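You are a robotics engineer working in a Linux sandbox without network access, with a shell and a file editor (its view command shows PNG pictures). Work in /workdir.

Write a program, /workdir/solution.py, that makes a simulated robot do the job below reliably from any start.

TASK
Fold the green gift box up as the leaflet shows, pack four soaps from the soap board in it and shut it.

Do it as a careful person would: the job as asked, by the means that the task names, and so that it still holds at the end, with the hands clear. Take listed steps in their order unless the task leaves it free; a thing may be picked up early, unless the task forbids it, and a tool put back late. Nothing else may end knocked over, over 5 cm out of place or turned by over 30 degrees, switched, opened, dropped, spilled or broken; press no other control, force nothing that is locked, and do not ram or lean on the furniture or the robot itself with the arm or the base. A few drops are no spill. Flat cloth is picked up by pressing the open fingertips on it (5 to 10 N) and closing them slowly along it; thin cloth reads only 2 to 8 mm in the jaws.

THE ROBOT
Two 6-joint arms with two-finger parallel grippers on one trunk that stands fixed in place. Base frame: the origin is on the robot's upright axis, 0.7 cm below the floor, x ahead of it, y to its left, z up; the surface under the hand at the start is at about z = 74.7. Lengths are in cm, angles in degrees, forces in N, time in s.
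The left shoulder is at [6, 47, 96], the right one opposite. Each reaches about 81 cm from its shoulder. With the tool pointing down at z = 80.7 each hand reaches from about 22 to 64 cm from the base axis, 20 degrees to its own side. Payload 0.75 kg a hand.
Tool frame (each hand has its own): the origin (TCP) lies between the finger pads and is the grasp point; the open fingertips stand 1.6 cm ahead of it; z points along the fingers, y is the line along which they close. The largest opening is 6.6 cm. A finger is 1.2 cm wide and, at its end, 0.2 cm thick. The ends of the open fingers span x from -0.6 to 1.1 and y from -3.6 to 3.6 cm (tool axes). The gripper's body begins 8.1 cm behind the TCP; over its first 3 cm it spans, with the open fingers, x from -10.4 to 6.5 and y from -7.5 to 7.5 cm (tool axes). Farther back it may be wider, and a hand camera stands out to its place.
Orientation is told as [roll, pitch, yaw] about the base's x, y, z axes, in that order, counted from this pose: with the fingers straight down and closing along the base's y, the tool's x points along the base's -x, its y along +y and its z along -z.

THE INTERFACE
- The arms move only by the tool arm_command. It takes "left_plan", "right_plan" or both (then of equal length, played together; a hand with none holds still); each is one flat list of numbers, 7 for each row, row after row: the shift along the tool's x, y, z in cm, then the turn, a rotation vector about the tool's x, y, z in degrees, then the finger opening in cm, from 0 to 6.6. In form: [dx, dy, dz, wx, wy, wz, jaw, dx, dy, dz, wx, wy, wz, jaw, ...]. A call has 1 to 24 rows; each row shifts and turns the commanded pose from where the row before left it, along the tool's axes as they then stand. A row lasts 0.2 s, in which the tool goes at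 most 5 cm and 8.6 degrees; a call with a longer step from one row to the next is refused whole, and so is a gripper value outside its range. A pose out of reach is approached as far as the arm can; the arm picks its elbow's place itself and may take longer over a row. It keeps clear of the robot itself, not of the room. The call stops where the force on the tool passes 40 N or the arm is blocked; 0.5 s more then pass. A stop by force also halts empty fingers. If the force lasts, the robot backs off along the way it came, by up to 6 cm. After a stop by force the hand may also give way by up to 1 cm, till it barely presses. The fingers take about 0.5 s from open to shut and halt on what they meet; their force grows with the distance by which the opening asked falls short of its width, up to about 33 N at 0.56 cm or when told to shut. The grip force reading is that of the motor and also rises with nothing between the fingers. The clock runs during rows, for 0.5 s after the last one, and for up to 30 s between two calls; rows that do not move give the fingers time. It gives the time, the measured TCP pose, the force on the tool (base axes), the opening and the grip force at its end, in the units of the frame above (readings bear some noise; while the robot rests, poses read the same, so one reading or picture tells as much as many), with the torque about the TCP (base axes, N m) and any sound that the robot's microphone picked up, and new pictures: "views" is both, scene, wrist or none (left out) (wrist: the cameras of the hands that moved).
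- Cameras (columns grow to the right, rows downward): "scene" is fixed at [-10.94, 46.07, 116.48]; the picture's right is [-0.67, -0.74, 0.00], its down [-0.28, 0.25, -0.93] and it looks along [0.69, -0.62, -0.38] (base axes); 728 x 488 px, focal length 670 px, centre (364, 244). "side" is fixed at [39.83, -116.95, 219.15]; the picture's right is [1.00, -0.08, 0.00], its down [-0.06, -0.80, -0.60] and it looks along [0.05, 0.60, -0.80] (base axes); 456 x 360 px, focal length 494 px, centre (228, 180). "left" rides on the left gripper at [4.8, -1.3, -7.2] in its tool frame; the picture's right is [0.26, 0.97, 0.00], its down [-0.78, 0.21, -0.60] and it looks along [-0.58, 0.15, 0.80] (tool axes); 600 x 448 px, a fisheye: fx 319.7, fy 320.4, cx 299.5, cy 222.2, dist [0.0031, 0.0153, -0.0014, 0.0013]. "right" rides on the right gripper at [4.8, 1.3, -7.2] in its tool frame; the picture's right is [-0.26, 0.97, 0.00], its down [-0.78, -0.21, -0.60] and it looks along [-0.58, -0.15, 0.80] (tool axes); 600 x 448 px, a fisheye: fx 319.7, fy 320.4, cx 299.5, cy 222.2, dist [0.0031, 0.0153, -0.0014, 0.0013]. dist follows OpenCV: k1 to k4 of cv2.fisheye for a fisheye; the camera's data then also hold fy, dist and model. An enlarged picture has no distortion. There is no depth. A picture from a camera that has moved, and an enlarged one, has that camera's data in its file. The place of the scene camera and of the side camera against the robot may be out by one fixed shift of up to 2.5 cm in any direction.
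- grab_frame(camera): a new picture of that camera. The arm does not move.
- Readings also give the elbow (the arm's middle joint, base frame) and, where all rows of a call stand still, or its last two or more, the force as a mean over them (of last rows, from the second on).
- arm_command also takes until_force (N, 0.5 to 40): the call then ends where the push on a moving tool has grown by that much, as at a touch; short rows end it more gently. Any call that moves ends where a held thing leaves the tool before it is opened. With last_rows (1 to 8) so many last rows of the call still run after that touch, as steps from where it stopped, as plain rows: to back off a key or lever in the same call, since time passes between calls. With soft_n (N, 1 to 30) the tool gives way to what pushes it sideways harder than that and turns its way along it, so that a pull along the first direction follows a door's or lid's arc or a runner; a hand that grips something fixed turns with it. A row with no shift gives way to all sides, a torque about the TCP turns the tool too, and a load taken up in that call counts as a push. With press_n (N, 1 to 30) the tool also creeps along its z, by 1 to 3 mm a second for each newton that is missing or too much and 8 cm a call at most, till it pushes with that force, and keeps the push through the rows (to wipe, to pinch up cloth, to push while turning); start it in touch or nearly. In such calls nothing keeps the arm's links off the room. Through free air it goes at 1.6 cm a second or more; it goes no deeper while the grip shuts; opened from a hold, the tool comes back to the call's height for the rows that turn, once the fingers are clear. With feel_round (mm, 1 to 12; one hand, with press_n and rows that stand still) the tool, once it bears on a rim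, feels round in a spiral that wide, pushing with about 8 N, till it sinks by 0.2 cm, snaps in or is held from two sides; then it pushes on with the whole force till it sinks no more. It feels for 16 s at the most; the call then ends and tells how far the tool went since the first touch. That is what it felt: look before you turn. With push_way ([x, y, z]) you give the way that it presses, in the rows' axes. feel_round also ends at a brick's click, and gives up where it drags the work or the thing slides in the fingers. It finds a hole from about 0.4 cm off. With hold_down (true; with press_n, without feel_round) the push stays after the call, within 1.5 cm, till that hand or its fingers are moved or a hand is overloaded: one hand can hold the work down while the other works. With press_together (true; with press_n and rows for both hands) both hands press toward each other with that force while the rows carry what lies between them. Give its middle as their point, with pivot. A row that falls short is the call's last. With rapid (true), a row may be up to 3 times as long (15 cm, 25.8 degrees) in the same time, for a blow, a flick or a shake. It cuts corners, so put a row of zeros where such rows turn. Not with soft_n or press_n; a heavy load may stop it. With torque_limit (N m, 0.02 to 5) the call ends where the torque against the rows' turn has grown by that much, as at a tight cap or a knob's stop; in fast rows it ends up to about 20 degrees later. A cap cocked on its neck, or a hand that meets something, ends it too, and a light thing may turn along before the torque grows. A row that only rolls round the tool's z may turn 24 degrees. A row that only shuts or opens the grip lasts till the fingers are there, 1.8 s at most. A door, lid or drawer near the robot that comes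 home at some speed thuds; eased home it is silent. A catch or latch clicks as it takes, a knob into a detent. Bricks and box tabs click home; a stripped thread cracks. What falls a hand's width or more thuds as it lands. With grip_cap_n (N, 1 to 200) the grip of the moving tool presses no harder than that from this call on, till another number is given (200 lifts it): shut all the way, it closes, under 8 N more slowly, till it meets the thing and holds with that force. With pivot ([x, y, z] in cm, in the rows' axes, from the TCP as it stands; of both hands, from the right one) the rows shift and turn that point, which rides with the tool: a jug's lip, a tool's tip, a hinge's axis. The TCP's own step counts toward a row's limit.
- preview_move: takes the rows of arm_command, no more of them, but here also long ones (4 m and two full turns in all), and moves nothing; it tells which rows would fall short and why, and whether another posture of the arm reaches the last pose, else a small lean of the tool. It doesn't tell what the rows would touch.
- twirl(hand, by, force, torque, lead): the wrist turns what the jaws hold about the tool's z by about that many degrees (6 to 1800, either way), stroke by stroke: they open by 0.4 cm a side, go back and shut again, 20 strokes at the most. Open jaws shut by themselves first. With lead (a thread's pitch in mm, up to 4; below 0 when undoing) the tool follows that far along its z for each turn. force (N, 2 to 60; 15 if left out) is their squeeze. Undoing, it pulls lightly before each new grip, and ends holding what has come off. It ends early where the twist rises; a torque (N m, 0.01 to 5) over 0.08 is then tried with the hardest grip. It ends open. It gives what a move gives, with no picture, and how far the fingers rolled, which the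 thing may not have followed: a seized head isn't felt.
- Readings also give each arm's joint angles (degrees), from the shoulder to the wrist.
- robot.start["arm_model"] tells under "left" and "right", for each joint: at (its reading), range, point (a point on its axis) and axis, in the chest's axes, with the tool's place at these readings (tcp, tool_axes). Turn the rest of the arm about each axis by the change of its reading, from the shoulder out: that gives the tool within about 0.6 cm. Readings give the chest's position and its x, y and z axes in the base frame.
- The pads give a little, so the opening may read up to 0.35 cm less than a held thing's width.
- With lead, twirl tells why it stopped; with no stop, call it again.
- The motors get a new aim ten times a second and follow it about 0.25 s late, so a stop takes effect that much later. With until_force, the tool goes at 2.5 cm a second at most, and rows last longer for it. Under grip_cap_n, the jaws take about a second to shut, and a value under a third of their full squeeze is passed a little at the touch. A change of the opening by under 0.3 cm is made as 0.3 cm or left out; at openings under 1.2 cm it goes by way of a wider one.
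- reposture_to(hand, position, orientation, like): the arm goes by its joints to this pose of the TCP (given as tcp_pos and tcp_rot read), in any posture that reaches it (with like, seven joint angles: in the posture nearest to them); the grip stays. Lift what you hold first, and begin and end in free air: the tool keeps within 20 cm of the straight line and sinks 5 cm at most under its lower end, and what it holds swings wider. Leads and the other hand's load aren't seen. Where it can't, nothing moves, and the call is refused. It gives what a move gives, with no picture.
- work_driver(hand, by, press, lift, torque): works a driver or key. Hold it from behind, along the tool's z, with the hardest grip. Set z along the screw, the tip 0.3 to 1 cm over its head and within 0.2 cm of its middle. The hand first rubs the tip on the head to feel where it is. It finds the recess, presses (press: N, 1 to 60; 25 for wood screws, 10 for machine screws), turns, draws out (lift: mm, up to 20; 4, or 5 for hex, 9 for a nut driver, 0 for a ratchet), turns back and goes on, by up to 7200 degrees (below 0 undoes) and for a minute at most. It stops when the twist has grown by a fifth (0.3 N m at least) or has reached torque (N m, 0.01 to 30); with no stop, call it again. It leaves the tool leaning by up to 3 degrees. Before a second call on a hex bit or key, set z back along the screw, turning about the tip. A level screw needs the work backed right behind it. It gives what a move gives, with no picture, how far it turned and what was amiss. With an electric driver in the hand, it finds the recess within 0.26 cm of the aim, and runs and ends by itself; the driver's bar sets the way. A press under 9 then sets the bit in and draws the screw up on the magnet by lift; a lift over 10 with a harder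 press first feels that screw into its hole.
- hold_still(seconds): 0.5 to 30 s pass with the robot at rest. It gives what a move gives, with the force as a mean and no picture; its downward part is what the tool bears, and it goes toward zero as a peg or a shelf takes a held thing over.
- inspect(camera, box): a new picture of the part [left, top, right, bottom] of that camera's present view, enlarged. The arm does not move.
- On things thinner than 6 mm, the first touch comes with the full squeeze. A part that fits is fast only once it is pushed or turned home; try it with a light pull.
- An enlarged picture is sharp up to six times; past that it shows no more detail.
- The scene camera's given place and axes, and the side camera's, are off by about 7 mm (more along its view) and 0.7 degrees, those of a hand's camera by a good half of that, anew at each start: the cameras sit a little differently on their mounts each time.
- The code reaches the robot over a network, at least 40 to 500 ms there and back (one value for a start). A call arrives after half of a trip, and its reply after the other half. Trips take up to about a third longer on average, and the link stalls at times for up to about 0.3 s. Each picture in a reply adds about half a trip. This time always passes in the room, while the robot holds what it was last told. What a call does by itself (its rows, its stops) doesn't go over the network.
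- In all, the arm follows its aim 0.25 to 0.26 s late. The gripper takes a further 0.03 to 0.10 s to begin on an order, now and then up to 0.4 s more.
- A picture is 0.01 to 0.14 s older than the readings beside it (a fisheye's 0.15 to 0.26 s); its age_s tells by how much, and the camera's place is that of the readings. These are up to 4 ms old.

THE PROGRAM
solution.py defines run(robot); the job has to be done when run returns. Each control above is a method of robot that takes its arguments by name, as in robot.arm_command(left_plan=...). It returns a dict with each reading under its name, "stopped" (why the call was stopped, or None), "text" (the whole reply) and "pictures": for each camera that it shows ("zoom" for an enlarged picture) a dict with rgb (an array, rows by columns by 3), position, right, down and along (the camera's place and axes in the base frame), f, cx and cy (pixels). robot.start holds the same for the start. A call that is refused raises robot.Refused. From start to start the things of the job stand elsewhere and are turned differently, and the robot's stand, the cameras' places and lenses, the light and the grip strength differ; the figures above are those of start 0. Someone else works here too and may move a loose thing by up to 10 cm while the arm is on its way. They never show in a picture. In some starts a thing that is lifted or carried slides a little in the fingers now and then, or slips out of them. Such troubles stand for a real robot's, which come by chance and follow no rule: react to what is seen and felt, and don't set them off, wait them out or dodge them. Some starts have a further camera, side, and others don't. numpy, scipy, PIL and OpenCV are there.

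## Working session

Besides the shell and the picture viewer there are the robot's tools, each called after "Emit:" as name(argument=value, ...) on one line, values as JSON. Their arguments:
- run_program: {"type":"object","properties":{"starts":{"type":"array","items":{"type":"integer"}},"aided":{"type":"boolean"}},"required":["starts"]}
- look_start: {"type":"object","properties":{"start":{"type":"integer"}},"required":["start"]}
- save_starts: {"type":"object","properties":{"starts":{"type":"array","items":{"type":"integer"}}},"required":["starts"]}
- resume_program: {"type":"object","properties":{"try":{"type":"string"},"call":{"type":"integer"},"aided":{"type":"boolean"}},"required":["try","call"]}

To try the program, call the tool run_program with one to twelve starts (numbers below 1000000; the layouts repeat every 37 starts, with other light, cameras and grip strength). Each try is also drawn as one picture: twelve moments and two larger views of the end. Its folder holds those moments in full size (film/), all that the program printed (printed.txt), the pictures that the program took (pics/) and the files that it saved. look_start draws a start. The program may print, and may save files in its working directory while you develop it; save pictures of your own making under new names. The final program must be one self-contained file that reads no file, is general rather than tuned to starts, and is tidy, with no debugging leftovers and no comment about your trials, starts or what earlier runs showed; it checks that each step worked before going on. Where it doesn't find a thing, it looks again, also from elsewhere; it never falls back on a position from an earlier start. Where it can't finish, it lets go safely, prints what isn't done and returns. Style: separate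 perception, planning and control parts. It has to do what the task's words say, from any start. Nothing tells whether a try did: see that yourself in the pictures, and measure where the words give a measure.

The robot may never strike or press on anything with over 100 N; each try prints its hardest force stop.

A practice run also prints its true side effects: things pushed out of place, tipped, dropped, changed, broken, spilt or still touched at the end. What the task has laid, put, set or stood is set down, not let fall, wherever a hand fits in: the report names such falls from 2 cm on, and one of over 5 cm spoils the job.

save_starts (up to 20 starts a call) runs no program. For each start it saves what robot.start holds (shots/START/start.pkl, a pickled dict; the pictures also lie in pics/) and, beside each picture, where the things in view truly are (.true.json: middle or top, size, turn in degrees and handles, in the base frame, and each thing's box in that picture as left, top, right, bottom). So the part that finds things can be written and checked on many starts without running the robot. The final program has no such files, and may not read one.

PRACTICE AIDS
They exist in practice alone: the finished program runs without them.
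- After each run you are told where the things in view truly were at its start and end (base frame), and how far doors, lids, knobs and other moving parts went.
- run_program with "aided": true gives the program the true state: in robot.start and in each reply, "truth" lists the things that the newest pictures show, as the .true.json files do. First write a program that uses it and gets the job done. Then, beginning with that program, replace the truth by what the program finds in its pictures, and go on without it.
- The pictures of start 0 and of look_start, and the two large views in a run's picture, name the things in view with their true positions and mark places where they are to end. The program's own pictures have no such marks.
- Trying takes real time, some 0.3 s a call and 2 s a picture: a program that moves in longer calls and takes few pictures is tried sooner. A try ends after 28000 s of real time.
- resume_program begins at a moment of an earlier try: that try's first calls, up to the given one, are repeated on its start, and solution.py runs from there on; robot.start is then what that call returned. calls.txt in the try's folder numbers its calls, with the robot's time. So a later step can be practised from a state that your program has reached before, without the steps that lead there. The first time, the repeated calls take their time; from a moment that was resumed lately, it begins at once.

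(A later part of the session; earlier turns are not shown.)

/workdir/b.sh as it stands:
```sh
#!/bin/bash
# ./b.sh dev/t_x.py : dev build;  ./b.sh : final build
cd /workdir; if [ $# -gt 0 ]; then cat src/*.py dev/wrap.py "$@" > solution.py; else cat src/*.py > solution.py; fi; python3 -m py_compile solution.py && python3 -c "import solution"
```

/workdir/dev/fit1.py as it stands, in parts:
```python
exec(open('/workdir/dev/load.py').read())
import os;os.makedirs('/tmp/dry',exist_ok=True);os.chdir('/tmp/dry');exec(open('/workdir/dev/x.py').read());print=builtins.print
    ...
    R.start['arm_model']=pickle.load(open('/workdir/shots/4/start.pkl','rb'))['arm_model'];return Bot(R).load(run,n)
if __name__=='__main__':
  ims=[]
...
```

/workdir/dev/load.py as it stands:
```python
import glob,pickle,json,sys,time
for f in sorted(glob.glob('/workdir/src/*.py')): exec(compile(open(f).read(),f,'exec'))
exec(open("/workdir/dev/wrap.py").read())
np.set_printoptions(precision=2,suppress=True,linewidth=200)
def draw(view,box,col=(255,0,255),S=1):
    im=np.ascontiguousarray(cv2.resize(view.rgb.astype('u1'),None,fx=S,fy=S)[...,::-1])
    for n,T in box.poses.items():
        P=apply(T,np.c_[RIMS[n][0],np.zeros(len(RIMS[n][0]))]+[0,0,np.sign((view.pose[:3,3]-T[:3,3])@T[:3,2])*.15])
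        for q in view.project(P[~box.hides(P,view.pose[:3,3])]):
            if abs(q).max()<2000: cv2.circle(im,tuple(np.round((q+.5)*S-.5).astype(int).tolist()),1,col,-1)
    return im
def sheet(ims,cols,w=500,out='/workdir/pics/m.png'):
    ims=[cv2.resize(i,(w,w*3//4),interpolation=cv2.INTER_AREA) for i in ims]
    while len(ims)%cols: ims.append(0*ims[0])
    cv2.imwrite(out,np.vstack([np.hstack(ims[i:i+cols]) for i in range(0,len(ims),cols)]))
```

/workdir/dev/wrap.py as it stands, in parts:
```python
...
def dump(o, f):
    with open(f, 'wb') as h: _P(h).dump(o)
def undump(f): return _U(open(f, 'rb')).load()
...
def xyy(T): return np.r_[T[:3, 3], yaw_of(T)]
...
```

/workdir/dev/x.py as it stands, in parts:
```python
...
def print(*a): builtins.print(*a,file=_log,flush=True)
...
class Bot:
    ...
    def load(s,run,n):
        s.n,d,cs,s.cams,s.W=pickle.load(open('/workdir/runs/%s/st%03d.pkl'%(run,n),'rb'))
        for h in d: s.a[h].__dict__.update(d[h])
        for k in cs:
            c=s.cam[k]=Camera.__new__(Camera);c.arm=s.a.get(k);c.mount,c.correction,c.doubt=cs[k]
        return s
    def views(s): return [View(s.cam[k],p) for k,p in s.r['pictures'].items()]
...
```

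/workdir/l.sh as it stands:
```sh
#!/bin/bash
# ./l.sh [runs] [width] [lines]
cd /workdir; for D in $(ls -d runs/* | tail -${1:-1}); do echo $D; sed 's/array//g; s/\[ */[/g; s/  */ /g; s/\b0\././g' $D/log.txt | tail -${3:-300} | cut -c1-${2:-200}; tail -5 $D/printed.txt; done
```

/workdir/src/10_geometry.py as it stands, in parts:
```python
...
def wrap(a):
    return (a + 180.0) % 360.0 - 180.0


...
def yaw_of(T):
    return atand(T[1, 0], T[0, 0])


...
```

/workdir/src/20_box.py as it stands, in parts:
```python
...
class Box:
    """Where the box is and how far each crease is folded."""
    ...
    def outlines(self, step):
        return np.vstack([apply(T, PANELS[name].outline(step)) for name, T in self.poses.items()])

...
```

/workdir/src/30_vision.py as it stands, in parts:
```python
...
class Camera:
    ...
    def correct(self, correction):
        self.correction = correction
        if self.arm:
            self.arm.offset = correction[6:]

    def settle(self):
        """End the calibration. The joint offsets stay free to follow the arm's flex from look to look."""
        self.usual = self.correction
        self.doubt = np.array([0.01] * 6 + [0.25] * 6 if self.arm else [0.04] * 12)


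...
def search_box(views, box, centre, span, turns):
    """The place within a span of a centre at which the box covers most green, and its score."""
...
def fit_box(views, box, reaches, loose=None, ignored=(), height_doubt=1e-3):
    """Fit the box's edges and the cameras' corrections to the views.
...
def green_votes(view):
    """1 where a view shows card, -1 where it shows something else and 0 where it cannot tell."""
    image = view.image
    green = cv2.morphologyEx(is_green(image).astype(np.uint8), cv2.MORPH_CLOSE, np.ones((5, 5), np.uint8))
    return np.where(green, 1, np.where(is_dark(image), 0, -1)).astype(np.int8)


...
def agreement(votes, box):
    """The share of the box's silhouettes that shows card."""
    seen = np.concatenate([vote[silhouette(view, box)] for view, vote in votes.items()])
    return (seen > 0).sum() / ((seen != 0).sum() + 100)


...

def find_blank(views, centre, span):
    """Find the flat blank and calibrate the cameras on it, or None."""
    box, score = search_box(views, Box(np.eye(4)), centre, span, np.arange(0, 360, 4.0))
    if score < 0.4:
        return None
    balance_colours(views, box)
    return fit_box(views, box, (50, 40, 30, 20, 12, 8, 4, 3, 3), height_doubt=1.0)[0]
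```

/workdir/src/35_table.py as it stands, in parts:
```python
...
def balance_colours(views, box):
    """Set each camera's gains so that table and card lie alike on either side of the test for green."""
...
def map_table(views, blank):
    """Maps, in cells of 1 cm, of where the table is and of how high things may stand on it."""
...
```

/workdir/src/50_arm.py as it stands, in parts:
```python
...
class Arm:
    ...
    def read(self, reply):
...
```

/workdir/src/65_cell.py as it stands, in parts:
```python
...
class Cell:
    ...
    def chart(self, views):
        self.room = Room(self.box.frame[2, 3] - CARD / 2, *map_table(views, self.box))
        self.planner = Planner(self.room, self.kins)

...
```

Emit:
run_program(starts=[0,4,15,17,26,28,32,33,12], aided=true)

```text
start 0: the program ran to its end; ended at 160 s after 71 calls; force stops 0; side effects: none; picture: runs/064_start0/film.png
truly, at the start (base frame, cm): green gift box middle [52.2, -22.2, 74.9], turned -165.0 degrees; soap middle [45.3, 19.5, 76.5], turned 131.0 degrees; green gift box inside top [52.2, -22.3, 75.0], turned -165.0 degrees; soap middle [39.3, 14.8, 76.5], turned 135.0 degrees; soap middle [50.1, 25.4, 76.5], turned 136.0 degrees; soap middle [34.4, 8.9, 76.5], turned 132.0 degrees; green gift box right front ear middle [37.5, -14.9, 74.9], turned to -0.0 degrees (shut 90.0, open 0.0); green gift box right side middle [40.2, -25.3, 74.9], turned to 0.0 degrees (shut 90.0, open 0.0); green gift box front wall middle [49.4, -11.6, 74.9], turned to -0.0 degrees (shut 90.0, open 0.0); green gift box wall top middle [48.6, -8.6, 74.9], turned to -0.0 degrees (shut 90.0, open 0.0); green gift box inner wall middle [47.8, -5.7, 74.9], turned to -0.0 degrees (shut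 90.0, open 0.0); green gift box right back ear middle [42.9, -35.7, 74.9], turned to 0.0 degrees (shut 90.0, open 0.0); green gift box back wall middle [55.0, -32.7, 74.9], turned to -0.0 degrees (shut 90.0, open 0.0); soap board middle [42.3, 17.1, 75.1], turned 134.0 degrees; green gift box left front ear middle [61.4, -8.6, 74.9], turned to -0.0 degrees (shut 90.0, open 0.0); green gift box left side middle [64.2, -19.0, 74.9], turned to 0.0 degrees (shut 90.0, open 0.0)
truly, at the end (base frame, cm): green gift box middle [52.2, -22.2, 74.9], turned -165.0 degrees; soap middle [45.3, 19.5, 76.5], turned 131.0 degrees; green gift box inside top [52.2, -22.3, 75.0], turned -165.0 degrees; soap middle [39.3, 14.8, 76.5], turned 135.0 degrees; soap middle [50.1, 25.4, 76.5], turned 136.0 degrees; soap middle [34.4, 8.9, 76.5], turned 132.0 degrees; green gift box right back ear middle [42.9, -35.7, 74.9], turned to 0.0 degrees (shut 90.0, open 0.0); green gift box right side middle [40.2, -25.3, 74.9], turned to 0.0 degrees (shut 90.0, open 0.0); green gift box right lid wing middle [46.7, -46.0, 74.9], turned to 0.0 degrees (shut 90.0, open 0.0); soap board middle [42.3, 17.1, 75.1], turned 134.0 degrees; green gift box right front ear middle [37.5, -14.9, 74.9], turned to -0.0 degrees (shut 90.0, open 0.0); green gift box back wall middle [55.0, -32.7, 74.9], turned to -0.0 degrees (shut 90.0, open 0.0); green gift box lid middle [57.6, -42.8, 74.9], turned to 0.0 degrees (shut 90.0, open 0.0); green gift box front wall middle [49.4, -11.6, 74.9], turned to -0.0 degrees (shut 90.0, open 0.0); green gift box wall top middle [48.6, -8.6, 74.9], turned to -0.0 degrees (shut 90.0, open 0.0)
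truly, parts that move: green gift box right front ear turns from 90 (shut) to 0 (open) degrees: -0 at the start, -0 to -0 on the way, -0 at the end; green gift box right side turns from 90 (shut) to 0 (open) degrees: 0 at the start, 0 to 0 on the way, 0 at the end; green gift box front wall turns from 90 (shut) to 0 (open) degrees: -0 at the start, -0 to -0 on the way, -0 at the end; green gift box wall top turns from 90 (shut) to 0 (open) degrees: -0 at the start, -0 to -0 on the way, -0 at the end; green gift box inner wall turns from 90 (shut) to 0 (open) degrees: -0 at the start, -0 to -0 on the way, -0 at the end; green gift box right back ear turns from 90 (shut) to 0 (open) degrees: 0 at the start, 0 to 0 on the way, 0 at the end; green gift box back wall turns from 90 (shut) to 0 (open) degrees: -0 at the start, -0 to -0 on the way, -0 at the end; green gift box left front ear turns from 90 (shut) to 0 (open) degrees: -0 at the start, -0 to -0 on the way, -0 at the end

start 4: the program ran to its end; ended at 187 s after 73 calls; force stops 0; side effects: none; picture: runs/064_start4/film.png
truly, at the start (base frame, cm): green gift box middle [42.7, -7.5, 74.9], turned 177.0 degrees; soap middle [38.5, 33.1, 76.6], turned -148.0 degrees; green gift box inside top [42.7, -7.6, 75.1], turned 177.0 degrees; soap middle [47.3, 20.7, 76.6], turned -147.0 degrees; soap middle [42.3, 26.4, 76.6], turned -144.0 degrees; soap middle [33.5, 38.8, 76.6], turned -143.0 degrees; green gift box right front ear middle [30.9, 4.0, 74.9], turned to -0.0 degrees (shut 90.0, open 0.0); green gift box right side middle [30.3, -6.8, 74.9], turned to 0.0 degrees (shut 90.0, open 0.0); green gift box front wall middle [43.3, 3.4, 74.9], turned to -0.0 degrees (shut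 90.0, open 0.0); green gift box wall top middle [43.5, 6.5, 74.9], turned to -0.0 degrees (shut 90.0, open 0.0); green gift box inner wall middle [43.7, 9.6, 74.9], turned to -0.0 degrees (shut 90.0, open 0.0); green gift box right back ear middle [29.7, -17.5, 74.9], turned to 0.0 degrees (shut 90.0, open 0.0); green gift box back wall middle [42.0, -18.4, 74.9], turned to -0.0 degrees (shut 90.0, open 0.0); green gift box left front ear middle [55.7, 2.5, 74.9], turned to -0.0 degrees (shut 90.0, open 0.0); green gift box left side middle [55.1, -8.2, 74.9], turned to 0.0 degrees (shut 90.0, open 0.0); soap board middle [40.4, 29.7, 75.2], turned -145.0 degrees
truly, at the end (base frame, cm): green gift box middle [42.7, -7.5, 74.9], turned 177.0 degrees; soap middle [38.5, 33.1, 76.6], turned -148.0 degrees; green gift box inside top [42.7, -7.6, 75.1], turned 177.0 degrees; soap middle [47.3, 20.7, 76.6], turned -147.0 degrees; soap middle [42.3, 26.4, 76.6], turned -144.0 degrees; soap middle [33.5, 38.8, 76.6], turned -143.0 degrees; green gift box right lid wing middle [30.1, -28.5, 74.9], turned to 0.0 degrees (shut 90.0, open 0.0); green gift box lid flap middle [40.9, -38.7, 74.9], turned to 0.0 degrees (shut 90.0, open 0.0); soap board middle [40.4, 29.7, 75.2], turned -145.0 degrees; green gift box lid middle [41.4, -28.8, 74.9], turned to 0.0 degrees (shut 90.0, open 0.0); green gift box right back ear middle [29.7, -17.5, 74.9], turned to 0.0 degrees (shut 90.0, open 0.0); green gift box back wall middle [42.0, -18.4, 74.9], turned to -0.0 degrees (shut 90.0, open 0.0); green gift box left lid wing middle [52.7, -29.8, 74.9], turned to 0.0 degrees (shut 90.0, open 0.0); green gift box right side middle [30.3, -6.8, 74.9], turned to 0.0 degrees (shut 90.0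, open 0.0); green gift box left back ear middle [54.4, -18.9, 74.9], turned to 0.0 degrees (shut 90.0, open 0.0); green gift box inner wall middle [43.7, 9.6, 74.9], turned to -0.0 degrees (shut 90.0, open 0.0)
truly, parts that move: green gift box right front ear turns from 90 (shut) to 0 (open) degrees: -0 at the start, -0 to -0 on the way, -0 at the end; green gift box right side turns from 90 (shut) to 0 (open) degrees: 0 at the start, 0 to 0 on the way, 0 at the end; green gift box front wall turns from 90 (shut) to 0 (open) degrees: -0 at the start, -0 to -0 on the way, -0 at the end; green gift box wall top turns from 90 (shut) to 0 (open) degrees: -0 at the start, -0 to -0 on the way, -0 at the end; green gift box inner wall turns from 90 (shut) to 0 (open) degrees: -0 at the start, -0 to -0 on the way, -0 at the end; green gift box right back ear turns from 90 (shut) to 0 (open) degrees: 0 at the start, 0 to 0 on the way, 0 at the end; green gift box back wall turns from 90 (shut) to 0 (open) degrees: -0 at the start, -0 to -0 on the way, -0 at the end; green gift box left front ear turns from 90 (shut) to 0 (open) degrees: -0 at the start, -0 to -0 on the way, -0 at the end

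start 15: the program ran to its end; ended at 129 s after 70 calls; force stops 0; side effects: none; picture: runs/064_start15/film.png
truly, at the start (base frame, cm): green gift box middle [56.1, -18.6, 74.1], turned -108.0 degrees; soap middle [41.9, 16.9, 75.7], turned 130.0 degrees; green gift box inside top [56.3, -18.7, 74.2], turned -108.0 degrees; soap middle [35.9, 12.2, 75.7], turned 134.0 degrees; soap middle [46.9, 22.7, 75.7], turned 135.0 degrees; soap middle [30.9, 6.4, 75.7], turned 131.0 degrees; soap board middle [38.9, 14.5, 74.3], turned 133.0 degrees; green gift box inner wall middle [39.9, -13.5, 74.1], turned to -0.0 degrees (shut 90.0, open 0.0); green gift box wall top middle [42.7, -14.4, 74.1], turned to -0.0 degrees (shut 90.0, open 0.0); green gift box front wall middle [45.7, -15.3, 74.1], turned to -0.0 degrees (shut 90.0, open 0.0); green gift box right front ear middle [42.1, -27.2, 74.1], turned to -0.0 degrees (shut 90.0, open 0.0); green gift box left front ear middle [49.6, -3.6, 74.1], turned to -0.0 degrees (shut 90.0, open 0.0); orange towel middle [59.3, 43.0, 76.6], its own corners [[70.5, 36.8, 74.1], [55.3, 40.9, 74.3], [60.0, 48.7, 77.7], [66.9, 39.2, 78.2]], 17% lying open; green gift box right side middle [52.3, -30.5, 74.1], turned to 0.0 degrees (shut 90.0, open 0.0); green gift box left side middle [59.9, -6.8, 74.1], turned to 0.0 degrees (shut 90.0, open 0.0)
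truly, at the end (base frame, cm): green gift box middle [56.1, -18.6, 74.1], turned -108.0 degrees; soap middle [41.9, 16.9, 75.7], turned 130.0 degrees; green gift box inside top [56.3, -18.7, 74.2], turned -108.0 degrees; soap middle [35.9, 12.2, 75.7], turned 134.0 degrees; soap middle [46.9, 22.7, 75.7], turned 135.0 degrees; soap middle [30.9, 6.4, 75.7], turned 131.0 degrees; green gift box right front ear middle [42.1, -27.2, 74.1], turned to -0.0 degrees (shut 90.0, open 0.0); soap board middle [38.9, 14.5, 74.3], turned 133.0 degrees; green gift box right side middle [52.3, -30.5, 74.1], turned to 0.0 degrees (shut 90.0, open 0.0); green gift box inner wall middle [39.9, -13.5, 74.1], turned to -0.0 degrees (shut 90.0, open 0.0); green gift box wall top middle [42.7, -14.4, 74.1], turned to -0.0 degrees (shut 90.0, open 0.0); green gift box front wall middle [45.7, -15.3, 74.1], turned to -0.0 degrees (shut 90.0, open 0.0); orange towel middle [59.3, 43.0, 76.6], its own corners [[70.5, 36.8, 74.1], [55.3, 40.9, 74.3], [60.0, 48.7, 77.7], [66.9, 39.2, 78.2]], 17% lying open
truly, parts that move: green gift box inner wall turns from 90 (shut) to 0 (open) degrees: -0 at the start, -0 to -0 on the way, -0 at the end; green gift box wall top turns from 90 (shut) to 0 (open) degrees: -0 at the start, -0 to -0 on the way, -0 at the end; green gift box front wall turns from 90 (shut) to 0 (open) degrees: -0 at the start, -0 to -0 on the way, -0 at the end; green gift box right front ear turns from 90 (shut) to 0 (open) degrees: -0 at the start, -0 to -0 on the way, -0 at the end; green gift box left front ear turns from 90 (shut) to 0 (open) degrees: -0 at the start, -0 to -0 on the way, -0 at the end; green gift box right side turns from 90 (shut) to 0 (open) degrees: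 0 at the start, 0 to 0 on the way, 0 at the end; green gift box left side turns from 90 (shut) to 0 (open) degrees: 0 at the start, 0 to 0 on the way, 0 at the end; green gift box right back ear turns from 90 (shut) to 0 (open) degrees: 0 at the start, 0 to 0 on the way, 0 at the end

start 17: the program ran to its end; ended at 150 s after 74 calls; force stops 0; side effects: none; picture: runs/064_start17/film.png
truly, at the start (base frame, cm): green gift box middle [32.0, -27.3, 74.1], turned 161.0 degrees; soap middle [52.8, 3.5, 75.8], turned -141.0 degrees; green gift box inside top [31.9, -27.4, 74.3], turned 161.0 degrees; soap middle [43.5, 15.5, 75.8], turned -140.0 degrees; soap middle [58.1, -2.0, 75.8], turned -144.0 degrees; soap middle [48.8, 10.0, 75.8], turned -145.0 degrees; green gift box left side middle [43.8, -31.2, 74.1], turned to 0.0 degrees (shut 90.0, open 0.0); green gift box left front ear middle [47.2, -21.0, 74.1], turned to -0.0 degrees (shut 90.0, open 0.0); green gift box left back ear middle [40.3, -41.4, 74.1], turned to 0.0 degrees (shut 90.0, open 0.0); green gift box front wall middle [35.5, -16.9, 74.1], turned to -0.0 degrees (shut 90.0, open 0.0); gift box leaflet middle [65.2, -44.6, 87.3], turned -105.0 degrees; green gift box back wall middle [28.5, -37.6, 74.1], turned to -0.0 degrees (shut 90.0, open 0.0); green gift box wall top middle [36.5, -14.0, 74.1], turned to -0.0 degrees (shut 90.0, open 0.0); green gift box inner wall middle [37.5, -11.1, 74.1], turned to -0.0 degrees (shut 90.0, open 0.0); green gift box left lid wing middle [35.8, -51.4, 74.1], turned to 0.0 degrees (shut 90.0, open 0.0); green gift box right side middle [20.2, -23.3, 74.1], turned to -0.0 degrees (shut 90.0, open 0.0)
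truly, at the end (base frame, cm): green gift box middle [32.0, -27.3, 74.1], turned 161.0 degrees; soap middle [52.8, 3.5, 75.8], turned -141.0 degrees; green gift box inside top [31.9, -27.4, 74.3], turned 161.0 degrees; soap middle [43.5, 15.5, 75.8], turned -140.0 degrees; soap middle [58.1, -2.0, 75.8], turned -144.0 degrees; soap middle [48.8, 10.0, 75.8], turned -145.0 degrees; green gift box back wall middle [28.5, -37.6, 74.1], turned to -0.0 degrees (shut 90.0, open 0.0); green gift box left back ear middle [40.3, -41.4, 74.1], turned to 0.0 degrees (shut 90.0, open 0.0); green gift box left side middle [43.8, -31.2, 74.1], turned to 0.0 degrees (shut 90.0, open 0.0); green gift box right back ear middle [16.8, -33.5, 74.1], turned to 0.0 degrees (shut 90.0, open 0.0); green gift box lid middle [25.2, -47.5, 74.1], turned to 0.0 degrees (shut 90.0, open 0.0); green gift box right side middle [20.2, -23.3, 74.1], turned to -0.0 degrees (shut 90.0, open 0.0); green gift box front wall middle [35.5, -16.9, 74.1], turned to -0.0 degrees (shut 90.0, open 0.0); green gift box left lid wing middle [35.8, -51.4, 74.1], turned to 0.0 degrees (shut 90.0, open 0.0); green gift box right lid wing middle [14.3, -44.2, 74.1], turned to 0.0 degrees (shut 90.0, open 0.0); green gift box wall top middle [36.5, -14.0, 74.1], turned to -0.0 degrees (shut 90.0, open 0.0)
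truly, parts that move: green gift box left side turns from 90 (shut) to 0 (open) degrees: 0 at the start, 0 to 0 on the way, 0 at the end; green gift box left front ear turns from 90 (shut) to 0 (open) degrees: -0 at the start, -0 to -0 on the way, -0 at the end; green gift box left back ear turns from 90 (shut) to 0 (open) degrees: 0 at the start, 0 to 0 on the way, 0 at the end; green gift box front wall turns from 90 (shut) to 0 (open) degrees: -0 at the start, -0 to -0 on the way, -0 at the end; green gift box back wall turns from 90 (shut) to 0 (open) degrees: -0 at the start, -0 to -0 on the way, -0 at the end; green gift box wall top turns from 90 (shut) to 0 (open) degrees: -0 at the start, -0 to -0 on the way, -0 at the end; green gift box inner wall turns from 90 (shut) to 0 (open) degrees: -0 at the start, -0 to -0 on the way, -0 at the end; green gift box left lid wing turns from 90 (shut) to 0 (open) degrees: 0 at the start, 0 to 0 on the way, 0 at the end

start 26: the program ran to its end; ended at 147 s after 71 calls; force stops 0; side effects: none; picture: runs/064_start26/film.png
truly, at the start (base frame, cm): green gift box middle [33.5, -27.0, 74.3], turned 153.0 degrees; soap middle [44.6, 6.4, 76.0], turned -81.0 degrees; green gift box inside top [33.4, -27.1, 74.5], turned 153.0 degrees; soap middle [52.0, 8.2, 76.0], turned -84.0 degrees; soap middle [29.5, 4.4, 76.0], turned -80.0 degrees; soap middle [37.0, 6.2, 76.0], turned -85.0 degrees; soap board middle [40.8, 6.3, 74.6], turned -82.0 degrees; green gift box right front ear middle [27.4, -11.7, 74.3], turned to -0.0 degrees (shut 90.0, open 0.0); green gift box front wall middle [38.5, -17.3, 74.3], turned to -0.0 degrees (shut 90.0, open 0.0); green gift box right side middle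 [22.5, -21.3, 74.3], turned to 0.0 degrees (shut 90.0, open 0.0); green gift box wall top middle [39.9, -14.5, 74.3], turned to -0.0 degrees (shut 90.0, open 0.0); green gift box inner wall middle [41.3, -11.8, 74.3], turned to -0.0 degrees (shut 90.0, open 0.0); green gift box right back ear middle [17.6, -30.8, 74.3], turned to 0.0 degrees (shut 90.0, open 0.0); green gift box back wall middle [28.5, -36.7, 74.3], turned to -0.0 degrees (shut 90.0, open 0.0); green gift box left front ear middle [49.5, -23.1, 74.3], turned to -0.0 degrees (shut 90.0, open 0.0); green gift box left side middle [44.5, -32.7, 74.3], turned to 0.0 degrees (shut 90.0, open 0.0)
truly, at the end (base frame, cm): green gift box middle [33.5, -27.0, 74.3], turned 153.0 degrees; soap middle [44.6, 6.4, 76.0], turned -81.0 degrees; green gift box inside top [33.4, -27.1, 74.5], turned 153.0 degrees; soap middle [52.0, 8.2, 76.0], turned -84.0 degrees; soap middle [29.5, 4.4, 76.0], turned -80.0 degrees; soap middle [37.0, 6.2, 76.0], turned -85.0 degrees; green gift box back wall middle [28.5, -36.7, 74.3], turned to -0.0 degrees (shut 90.0, open 0.0); green gift box left back ear middle [39.6, -42.2, 74.3], turned to 0.0 degrees (shut 90.0, open 0.0); green gift box right back ear middle [17.6, -30.8, 74.3], turned to 0.0 degrees (shut 90.0, open 0.0); green gift box lid middle [23.7, -45.9, 74.3], turned to 0.0 degrees (shut 90.0, open 0.0); green gift box left side middle [44.5, -32.7, 74.3], turned to 0.0 degrees (shut 90.0, open 0.0); green gift box right side middle [22.5, -21.3, 74.3], turned to 0.0 degrees (shut 90.0, open 0.0); green gift box left lid wing middle [33.6, -51.4, 74.3], turned to 0.0 degrees (shut 90.0, open 0.0); green gift box right lid wing middle [13.5, -41.0, 74.3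], turned to 0.0 degrees (shut 90.0, open 0.0); green gift box front wall middle [38.5, -17.3, 74.3], turned to -0.0 degrees (shut 90.0, open 0.0); green gift box wall top middle [39.9, -14.5, 74.3], turned to -0.0 degrees (shut 90.0, open 0.0)
truly, parts that move: green gift box right front ear turns from 90 (shut) to 0 (open) degrees: -0 at the start, -0 to -0 on the way, -0 at the end; green gift box front wall turns from 90 (shut) to 0 (open) degrees: -0 at the start, -0 to -0 on the way, -0 at the end; green gift box right side turns from 90 (shut) to 0 (open) degrees: 0 at the start, 0 to 0 on the way, 0 at the end; green gift box wall top turns from 90 (shut) to 0 (open) degrees: -0 at the start, -0 to -0 on the way, -0 at the end; green gift box inner wall turns from 90 (shut) to 0 (open) degrees: -0 at the start, -0 to -0 on the way, -0 at the end; green gift box right back ear turns from 90 (shut) to 0 (open) degrees: 0 at the start, 0 to 0 on the way, 0 at the end; green gift box back wall turns from 90 (shut) to 0 (open) degrees: -0 at the start, -0 to -0 on the way, -0 at the end; green gift box left front ear turns from 90 (shut) to 0 (open) degrees: -0 at the start, -0 to -0 on the way, -0 at the end

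start 28: the program ran to its end; ended at 139 s after 70 calls; force stops 0; side effects: none; picture: runs/064_start28/film.png
truly, at the start (base frame, cm): green gift box middle [33.6, -17.0, 74.9], turned 172.0 degrees; soap middle [47.5, 8.7, 76.6], turned -52.0 degrees; green gift box inside top [33.6, -17.2, 75.1], turned 172.0 degrees; soap middle [65.5, 22.8, 76.6], turned -56.0 degrees; soap middle [59.8, 17.6, 76.6], turned -53.0 degrees; soap middle [53.2, 13.8, 76.6], turned -57.0 degrees; green gift box left side middle [45.9, -18.8, 74.9], turned to 0.0 degrees (shut 90.0, open 0.0); green gift box back wall middle [32.1, -27.8, 74.9], turned to -0.0 degrees (shut 90.0, open 0.0); green gift box left back ear middle [44.4, -29.4, 74.9], turned to 0.0 degrees (shut 90.0, open 0.0); green gift box front wall middle [35.1, -6.2, 74.9], turned to -0.0 degrees (shut 90.0, open 0.0); green gift box left front ear middle [47.4, -8.1, 74.9], turned to -0.0 degrees (shut 90.0, open 0.0); green gift box wall top middle [35.6, -3.1, 74.9], turned to -0.0 degrees (shut 90.0, open 0.0); green gift box right side middle [21.3, -15.3, 74.9], turned to 0.0 degrees (shut 90.0, open 0.0); green gift box right back ear middle [19.8, -25.9, 74.9], turned to 0.0 degrees (shut 90.0, open 0.0); green gift box inner wall middle [36.0, -0.1, 74.9], turned to 0.0 degrees (shut 90.0, open 0.0); green gift box lid middle [30.6, -38.1, 74.9], turned to 0.0 degrees (shut 90.0, open 0.0)
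truly, at the end (base frame, cm): green gift box middle [33.6, -17.0, 74.9], turned 172.0 degrees; soap middle [47.5, 8.7, 76.6], turned -52.0 degrees; green gift box inside top [33.6, -17.2, 75.1], turned 172.0 degrees; soap middle [65.5, 22.8, 76.6], turned -56.0 degrees; soap middle [59.8, 17.6, 76.6], turned -53.0 degrees; soap middle [53.2, 13.8, 76.6], turned -57.0 degrees; green gift box lid middle [30.6, -38.1, 74.9], turned to 0.0 degrees (shut 90.0, open 0.0); green gift box back wall middle [32.1, -27.8, 74.9], turned to -0.0 degrees (shut 90.0, open 0.0); green gift box right lid wing middle [19.3, -36.9, 74.9], turned to 0.0 degrees (shut 90.0, open 0.0); green gift box left lid wing middle [41.7, -40.1, 74.9], turned to 0.0 degrees (shut 90.0, open 0.0); green gift box right back ear middle [19.8, -25.9, 74.9], turned to 0.0 degrees (shut 90.0, open 0.0); green gift box lid flap middle [29.2, -48.0, 74.9], turned to 0.0 degrees (shut 90.0, open 0.0); green gift box left back ear middle [44.4, -29.4, 74.9], turned to 0.0 degrees (shut 90.0, open 0.0); gift box leaflet middle [57.5, -41.9, 88.0], turned -120.0 degrees; green gift box right side middle [21.3, -15.3, 74.9], turned to 0.0 degrees (shut 90.0, open 0.0); green gift box left side middle [45.9, -18.8, 74.9], turned to 0.0 degrees (shut 90.0, open 0.0)
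truly, parts that move: green gift box left side turns from 90 (shut) to 0 (open) degrees: 0 at the start, 0 to 0 on the way, 0 at the end; green gift box back wall turns from 90 (shut) to 0 (open) degrees: -0 at the start, -0 to -0 on the way, -0 at the end; green gift box left back ear turns from 90 (shut) to 0 (open) degrees: 0 at the start, 0 to 0 on the way, 0 at the end; green gift box front wall turns from 90 (shut) to 0 (open) degrees: -0 at the start, -0 to -0 on the way, -0 at the end; green gift box left front ear turns from 90 (shut) to 0 (open) degrees: -0 at the start, -0 to -0 on the way, -0 at the end; green gift box wall top turns from 90 (shut) to 0 (open) degrees: -0 at the start, -0 to -0 on the way, -0 at the end; green gift box right side turns from 90 (shut) to 0 (open) degrees: 0 at the start, 0 to 0 on the way, 0 at the end; green gift box right back ear turns from 90 (shut) to 0 (open) degrees: 0 at the start, 0 to 0 on the way, 0 at the end

start 32: the program ran to its end; ended at 174 s after 66 calls; force stops 0; side effects: none; picture: runs/064_start32/film.png
truly, at the start (base frame, cm): green gift box middle [32.8, -36.0, 73.5], turned 179.0 degrees; soap middle [53.3, -2.2, 75.2], turned -115.0 degrees; green gift box inside top [32.8, -36.2, 73.7], turned 179.0 degrees; soap middle [39.3, 3.8, 75.2], turned -116.0 degrees; soap middle [32.0, 6.1, 75.2], turned -111.0 degrees; soap middle [46.0, 0.1, 75.2], turned -112.0 degrees; green gift box back wall middle [32.5, -46.9, 73.5], turned to -0.0 degrees (shut 90.0, open 0.0); green gift box left side middle [45.2, -36.3, 73.5], turned to 0.0 degrees (shut 90.0, open 0.0); green gift box left back ear middle [44.9, -47.1, 73.5], turned to 0.0 degrees (shut 90.0, open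 0.0); green gift box front wall middle [33.1, -25.1, 73.5], turned to -0.0 degrees (shut 90.0, open 0.0); green gift box lid middle [32.2, -57.3, 73.5], turned to 0.0 degrees (shut 90.0, open 0.0); green gift box right side middle [20.4, -35.7, 73.5], turned to -0.0 degrees (shut 90.0, open 0.0); green gift box right back ear middle [20.1, -46.4, 73.5], turned to 0.0 degrees (shut 90.0, open 0.0); green gift box left front ear middle [45.4, -25.6, 73.5], turned to -0.0 degrees (shut 90.0, open 0.0); green gift box left lid wing middle [43.5, -58.0, 73.5], turned to 0.0 degrees (shut 90.0, open 0.0); soap board middle [42.6, 1.9, 73.8], turned -113.0 degrees
truly, at the end (base frame, cm): green gift box middle [32.8, -36.0, 73.5], turned 179.0 degrees; soap middle [53.3, -2.2, 75.2], turned -115.0 degrees; green gift box inside top [32.8, -36.2, 73.7], turned 179.0 degrees; soap middle [39.3, 3.8, 75.2], turned -116.0 degrees; soap middle [32.0, 6.1, 75.2], turned -111.0 degrees; soap middle [46.0, 0.1, 75.2], turned -112.0 degrees; green gift box front wall middle [33.1, -25.1, 73.5], turned to -0.0 degrees (shut 90.0, open 0.0); green gift box right side middle [20.4, -35.7, 73.5], turned to -0.0 degrees (shut 90.0, open 0.0); green gift box wall top middle [33.1, -22.0, 73.5], turned to -0.0 degrees (shut 90.0, open 0.0); green gift box back wall middle [32.5, -46.9, 73.5], turned to -0.0 degrees (shut 90.0, open 0.0); green gift box right front ear middle [20.7, -24.9, 73.5], turned to -0.0 degrees (shut 90.0, open 0.0); green gift box left side middle [45.2, -36.3, 73.5], turned to 0.0 degrees (shut 90.0, open 0.0); green gift box inner wall middle [33.2, -19.0, 73.5], turned to -0.0 degrees (shut 90.0, open 0.0); green gift box right back ear middle [20.1, -46.4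, 73.5], turned to 0.0 degrees (shut 90.0, open 0.0); green gift box left front ear middle [45.4, -25.6, 73.5], turned to -0.0 degrees (shut 90.0, open 0.0); green gift box left back ear middle [44.9, -47.1, 73.5], turned to 0.0 degrees (shut 90.0, open 0.0)
truly, parts that move: green gift box back wall turns from 90 (shut) to 0 (open) degrees: -0 at the start, -0 to -0 on the way, -0 at the end; green gift box left side turns from 90 (shut) to 0 (open) degrees: 0 at the start, 0 to 0 on the way, 0 at the end; green gift box left back ear turns from 90 (shut) to 0 (open) degrees: 0 at the start, 0 to 0 on the way, 0 at the end; green gift box front wall turns from 90 (shut) to 0 (open) degrees: -0 at the start, -0 to -0 on the way, -0 at the end; green gift box lid turns from 90 (shut) to 0 (open) degrees: 0 at the start, 0 to 0 on the way, 0 at the end; green gift box right side turns from 90 (shut) to 0 (open) degrees: -0 at the start, -0 to -0 on the way, -0 at the end; green gift box right back ear turns from 90 (shut) to 0 (open) degrees: 0 at the start, 0 to 0 on the way, 0 at the end; green gift box left front ear turns from 90 (shut) to 0 (open) degrees: -0 at the start, -0 to -0 on the way, -0 at the end

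start 33: the program ran to its end; ended at 146 s after 71 calls; force stops 0; side effects: none; picture: runs/064_start33/film.png
truly, at the start (base frame, cm): green gift box middle [40.0, -16.3, 73.4], turned 160.0 degrees; soap middle [47.9, 24.9, 75.0], turned -70.0 degrees; green gift box inside top [40.0, -16.5, 73.5], turned 160.0 degrees; soap middle [33.8, 19.2, 75.0], turned -71.0 degrees; soap middle [27.1, 15.6, 75.0], turned -66.0 degrees; soap middle [41.2, 21.3, 75.0], turned -67.0 degrees; green gift box right front ear middle [32.0, -2.0, 73.4], turned to -0.0 degrees (shut 90.0, open 0.0); green gift box right side middle [28.3, -12.1, 73.4], turned to 0.0 degrees (shut 90.0, open 0.0); green gift box front wall middle [43.7, -6.0, 73.4], turned to -0.0 degrees (shut 90.0, open 0.0); green gift box wall top middle [44.7, -3.1, 73.4], turned to -0.0 degrees (shut 90.0, open 0.0); green gift box inner wall middle [45.8, -0.3, 73.4], turned to -0.0 degrees (shut 90.0, open 0.0); green gift box right back ear middle [24.7, -22.3, 73.4], turned to 0.0 degrees (shut 90.0, open 0.0); soap board middle [37.5, 20.3, 73.6], turned -68.0 degrees; green gift box back wall middle [36.3, -26.6, 73.4], turned to -0.0 degrees (shut 90.0, open 0.0); green gift box left front ear middle [55.3, -10.4, 73.4], turned to -0.0 degrees (shut 90.0, open 0.0); green gift box left side middle [51.7, -20.5, 73.4], turned to 0.0 degrees (shut 90.0, open 0.0)
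truly, at the end (base frame, cm): green gift box middle [40.0, -16.3, 73.4], turned 160.0 degrees; soap middle [47.9, 24.9, 75.0], turned -70.0 degrees; green gift box inside top [40.0, -16.5, 73.5], turned 160.0 degrees; soap middle [33.8, 19.2, 75.0], turned -71.0 degrees; soap middle [27.1, 15.6, 75.0], turned -66.0 degrees; soap middle [41.2, 21.3, 75.0], turned -67.0 degrees; green gift box lid middle [32.8, -36.4, 73.4], turned to 0.0 degrees (shut 90.0, open 0.0); green gift box right lid wing middle [22.1, -32.9, 73.4], turned to 0.0 degrees (shut 90.0, open 0.0); green gift box back wall middle [36.3, -26.6, 73.4], turned to -0.0 degrees (shut 90.0, open 0.0); green gift box lid flap middle [29.5, -45.8, 73.4], turned to 0.0 degrees (shut 90.0, open 0.0); green gift box right back ear middle [24.7, -22.3, 73.4], turned to 0.0 degrees (shut 90.0, open 0.0); green gift box left lid wing middle [43.4, -40.5, 73.4], turned to 0.0 degrees (shut 90.0, open 0.0); soap board middle [37.5, 20.3, 73.6], turned -68.0 degrees; green gift box left back ear middle [48.1, -30.6, 73.4], turned to 0.0 degrees (shut 90.0, open 0.0); green gift box right side middle [28.3, -12.1, 73.4], turned to 0.0 degrees (shut 90.0, open 0.0); green gift box left side middle [51.7, -20.5, 73.4], turned to 0.0 degrees (shut 90.0, open 0.0)
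truly, parts that move: green gift box right front ear turns from 90 (shut) to 0 (open) degrees: -0 at the start, -0 to -0 on the way, -0 at the end; green gift box right side turns from 90 (shut) to 0 (open) degrees: 0 at the start, 0 to 0 on the way, 0 at the end; green gift box front wall turns from 90 (shut) to 0 (open) degrees: -0 at the start, -0 to -0 on the way, -0 at the end; green gift box wall top turns from 90 (shut) to 0 (open) degrees: -0 at the start, -0 to -0 on the way, -0 at the end; green gift box inner wall turns from 90 (shut) to 0 (open) degrees: -0 at the start, -0 to -0 on the way, -0 at the end; green gift box right back ear turns from 90 (shut) to 0 (open) degrees: 0 at the start, 0 to 0 on the way, 0 at the end; green gift box back wall turns from 90 (shut) to 0 (open) degrees: -0 at the start, -0 to -0 on the way, -0 at the end; green gift box left front ear turns from 90 (shut) to 0 (open) degrees: -0 at the start, -0 to -0 on the way, -0 at the end

start 12: the program ran to its end; ended at 154 s after 73 calls; force stops 0; side effects: none; picture: runs/064_start12/film.png
truly, at the start (base frame, cm): green gift box middle [42.4, -22.9, 74.9], turned -178.0 degrees; soap middle [56.6, 24.9, 76.6], turned 139.0 degrees; green gift box inside top [42.4, -23.1, 75.1], turned -178.0 degrees; soap middle [52.0, 18.8, 76.6], turned 134.0 degrees; soap middle [46.2, 13.8, 76.6], turned 138.0 degrees; soap middle [41.7, 7.7, 76.6], turned 135.0 degrees; green gift box right front ear middle [29.7, -12.5, 74.9], turned to -0.0 degrees (shut 90.0, open 0.0); green gift box front wall middle [42.1, -12.0, 74.9], turned to -0.0 degrees (shut 90.0, open 0.0); green gift box right side middle [30.0, -23.2, 74.9], turned to 0.0 degrees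 (shut 90.0, open 0.0); green gift box wall top middle [42.0, -8.9, 74.9], turned to -0.0 degrees (shut 90.0, open 0.0); green gift box inner wall middle [41.9, -5.8, 74.9], turned to -0.0 degrees (shut 90.0, open 0.0); green gift box right back ear middle [30.3, -34.0, 74.9], turned to 0.0 degrees (shut 90.0, open 0.0); green gift box left front ear middle [54.5, -11.8, 74.9], turned to -0.0 degrees (shut 90.0, open 0.0); green gift box back wall middle [42.7, -33.8, 74.9], turned to -0.0 degrees (shut 90.0, open 0.0); green gift box left side middle [54.8, -22.6, 74.9], turned to 0.0 degrees (shut 90.0, open 0.0); green gift box left back ear middle [55.1, -33.3, 74.9], turned to 0.0 degrees (shut 90.0, open 0.0)
truly, at the end (base frame, cm): green gift box middle [42.4, -22.9, 74.9], turned -178.0 degrees; soap middle [56.6, 24.9, 76.6], turned 139.0 degrees; green gift box inside top [42.4, -23.1, 75.1], turned -178.0 degrees; soap middle [52.0, 18.8, 76.6], turned 134.0 degrees; soap middle [46.2, 13.8, 76.6], turned 138.0 degrees; soap middle [41.7, 7.7, 76.6], turned 135.0 degrees; green gift box right back ear middle [30.3, -34.0, 74.9], turned to 0.0 degrees (shut 90.0, open 0.0); green gift box right side middle [30.0, -23.2, 74.9], turned to 0.0 degrees (shut 90.0, open 0.0); green gift box right lid wing middle [31.7, -44.9, 74.9], turned to 0.0 degrees (shut 90.0, open 0.0); green gift box back wall middle [42.7, -33.8, 74.9], turned to -0.0 degrees (shut 90.0, open 0.0); green gift box lid middle [43.0, -44.2, 74.9], turned to 0.0 degrees (shut 90.0, open 0.0); green gift box right front ear middle [29.7, -12.5, 74.9], turned to -0.0 degrees (shut 90.0, open 0.0); green gift box lid flap middle [43.2, -54.1, 74.9], turned to 0.0 degrees (shut 90.0, open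 0.0); green gift box front wall middle [42.1, -12.0, 74.9], turned to -0.0 degrees (shut 90.0, open 0.0); green gift box left back ear middle [55.1, -33.3, 74.9], turned to 0.0 degrees (shut 90.0, open 0.0); soap board middle [49.1, 16.3, 75.2], turned 137.0 degrees
truly, parts that move: green gift box right front ear turns from 90 (shut) to 0 (open) degrees: -0 at the start, -0 to -0 on the way, -0 at the end; green gift box front wall turns from 90 (shut) to 0 (open) degrees: -0 at the start, -0 to -0 on the way, -0 at the end; green gift box right side turns from 90 (shut) to 0 (open) degrees: 0 at the start, 0 to 0 on the way, 0 at the end; green gift box wall top turns from 90 (shut) to 0 (open) degrees: -0 at the start, -0 to -0 on the way, -0 at the end; green gift box inner wall turns from 90 (shut) to 0 (open) degrees: -0 at the start, -0 to -0 on the way, -0 at the end; green gift box right back ear turns from 90 (shut) to 0 (open) degrees: 0 at the start, 0 to 0 on the way, 0 at the end; green gift box left front ear turns from 90 (shut) to 0 (open) degrees: -0 at the start, -0 to -0 on the way, -0 at the end; green gift box back wall turns from 90 (shut) to 0 (open) degrees: -0 at the start, -0 to -0 on the way, -0 at the end
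```

```bash
cd /workdir && ./l.sh 9
```

```text
runs/064_start0
ok True 71 11 159.4
[51.98 -21.99 74.9 15.06] [-.2 .2 .02 .36] [([-.28, .29, -.46, 1.58, 1.8 , -1.11]), ([.87, -.04, .05, -1.4 , .09, 2.1 ])]
runs/064_start12
ok True 73 11 154.0
[42.64 -22.97 75.01 1.82] [.25 -.09 .08 .21] [([.8 , -.16, -.37, -2.17, .78, 1.13]), ([1.2 , .02, -.29, -2.9 , -.38, -.17])]
runs/064_start15
ok True 70 10 129.0
[56.08 -18.58 74.06 72.48] [-. .03 -.02 -.21] [([.34, -.14, .02, -1.08, .25, -1.68]), ([-.14, .19, -.37, .79, .52, -1.98])]
runs/064_start17
ok True 74 11 150.1
[31.37 -27.61 74.26 -19.29] [-.63 -.33 .13 -.59] [([-1.48, .03, -.46, 1.82, -.19, 3.73]), ([-.78, -.08, -.17, .35, 2.89, 1.93])]
runs/064_start26
ok True 71 11 147.3
[33.57 -27.02 74.14 -27.32] [.05 -.06 -.18 .04] [([.63, .01, .01, -1.85, .08, 1.28]), ([-.85, -.04, .33, 2.23, -.75, -2.91])]
runs/064_start28
ok True 70 11 139.1
[30.9 -30.73 74.86 168.62] [-2.69 -13.7 -.06 176.72] [([-.37, -.38, -.05, .39, 1.08, 4.78]), ([-.29, .23, -.01, .54, .86, -.54])]
runs/064_start32
ok True 66 10 174.1
[32.42 -36.26 73.39 -1.79] [-.36 -.22 -.14 -.34] [([.21, -.13, .28, -1.87, -.92, -.51]), ([-.36, .1 , .19, .06, .66, .4 ])]
runs/064_start33
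ok True 71 11 145.6
[40.01 -16.61 73.41 -19.77] [-. -.29 .04 -.17] [([1.13, -.12, .03, -3.64, -.31, -1.41]), ([.6 , .17, -.29, -2.22, .5 , 1.69])]
runs/064_start4
ok True 73 11 186.7
[42.18 -7.86 74.77 -3.7 ] [-.5 -.39 -.16 -.34] [([.56, .02, .15, -2.78, .21, -.49]), ([-.97, .28, -.22, 1.25, 2.33, -2.39])]
```

```bash
cd /workdir
python3 - <<'E'
import re
s=open('src/30_vision.py').read()
i=s.index('def find_blank')
s=s[:i]+'''def find_blank(views, centre, span):
    """Find the flat blank and calibrate the cameras on it, or None. Its edges tell which way round it lies."""
    def calibrate(guess):
        for view in views:
            view.camera.correct(view.camera.usual)
        return fit_box(views, guess, (50, 40, 30, 20, 12, 8, 4, 3, 3), height_doubt=1.0)

    one, score = search_box(views, Box(np.eye(4)), centre, span, np.arange(0, 360, 4.0))
    if score < 0.4:
        return None
    balance_colours(views, one)
    other, _ = search_box(views, one, one.frame[:3, 3], 18, yaw_of(one.frame) + np.arange(168, 193, 4))
    return calibrate(max(one, other, key=lambda guess: calibrate(guess)[1]))[0]


'''
open('src/30_vision.py','w').write(s)
E
cat > dev/map1.py <<'E'
exec(open('/workdir/dev/load.py').read())
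def mapim(top,h,boxes=(),S=3):
    im=np.zeros(top.shape+(3,),'u1');im[top]=(90,140,180);im[h>0]=np.c_[np.full((h>0).sum(),60),np.clip(h[h>0]*9,0,255),np.full((h>0).sum(),255)][:,::-1]
    im=np.ascontiguousarray(cv2.resize(im,None,fx=S,fy=S,interpolation=0))
    for b,col in boxes:
        for p in b.outlines(.5): cv2.circle(im,(int((p[1]+95.5)*S),int((p[0]+.5)*S)),0,col,-1)
    return np.ascontiguousarray(im[::-1,::-1])
if __name__=='__main__':
  ims=[]
  for f in sorted(glob.glob('runs/06[34]*/cell.pkl')):
    c,F,truth=undump(f);n=len(c.fixed)+10
    for cam in c.driver.cameras.values(): cam.usual=np.zeros(12);cam.correct(cam.usual);cam.doubt=np.array([0.3] * 6 + [0.7, 0.5, 0.5, 2.5, 2.5, 2.5] if cam.arm else [1.5] * 3 + [0.6] * 9)
    b=find_blank(c.views[:n],(42,0,74.5),45);e=xyy(b.frame)-xyy(F)
    b=find_blank(c.views,b.frame[:3,3],12);print(f,e,xyy(b.frame)-xyy(F),len(c.views),np.array([agreement({v:green_votes(v)},b) for v in c.views]).min())
    c.box=b;c.chart(c.views)
    for cam in c.driver.cameras.values(): cam.settle()
    dump((c,F,truth),f)
    im=mapim(*map_table(c.views,b),[(b,(0,255,0))]);cv2.putText(im,f[9:16],(5,20),0,.6,(255,255,255));ims.append(im)
  ims+=[0*ims[0]]*2
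  cv2.imwrite('pics/m.png',np.vstack([np.hstack(ims[i:i+3]) for i in range(0,12,3)]))
E
timeout 550 python3 dev/map1.py
```

```text
runs/063_start25/cell.pkl [-0.44  0.34  0.22 -0.02] [-0.19 -0.21 -0.17 -0.65] 30 0.0
runs/064_start0/cell.pkl [-0.36  0.28  0.2   0.27] [-0.21  0.21  0.03  0.37] 32 0.0
runs/064_start12/cell.pkl [ 0.16 -0.18  0.07 -0.12] [ 0.26 -0.1   0.08  0.21] 32 0.0
runs/064_start15/cell.pkl [-0.11  0.14  0.05 -0.13] [-0.    0.04 -0.01 -0.21] 32 0.0
runs/064_start17/cell.pkl [-0.68  0.07  0.22 -0.09] [-0.62 -0.34  0.13 -0.6 ] 32 0.0
runs/064_start26/cell.pkl [-0.19  0.07 -0.01 -0.  ] [ 0.05 -0.06 -0.18  0.03] 32 0.0
runs/064_start28/cell.pkl [-0.53  0.18  0.31  0.16] [-0.36 -0.07  0.   -0.2 ] 32 0.0
runs/064_start32/cell.pkl [-0.5  -0.1   0.02 -0.13] [-0.36 -0.23 -0.13 -0.36] 28 0.0
runs/064_start33/cell.pkl [-0.09 -0.13  0.16 -0.09] [ 0.   -0.29  0.04 -0.18] 32 0.0
runs/064_start4/cell.pkl [-0.67 -0.22  0.42 -0.28] [-0.49 -0.38 -0.16 -0.34] 32 0.0
```

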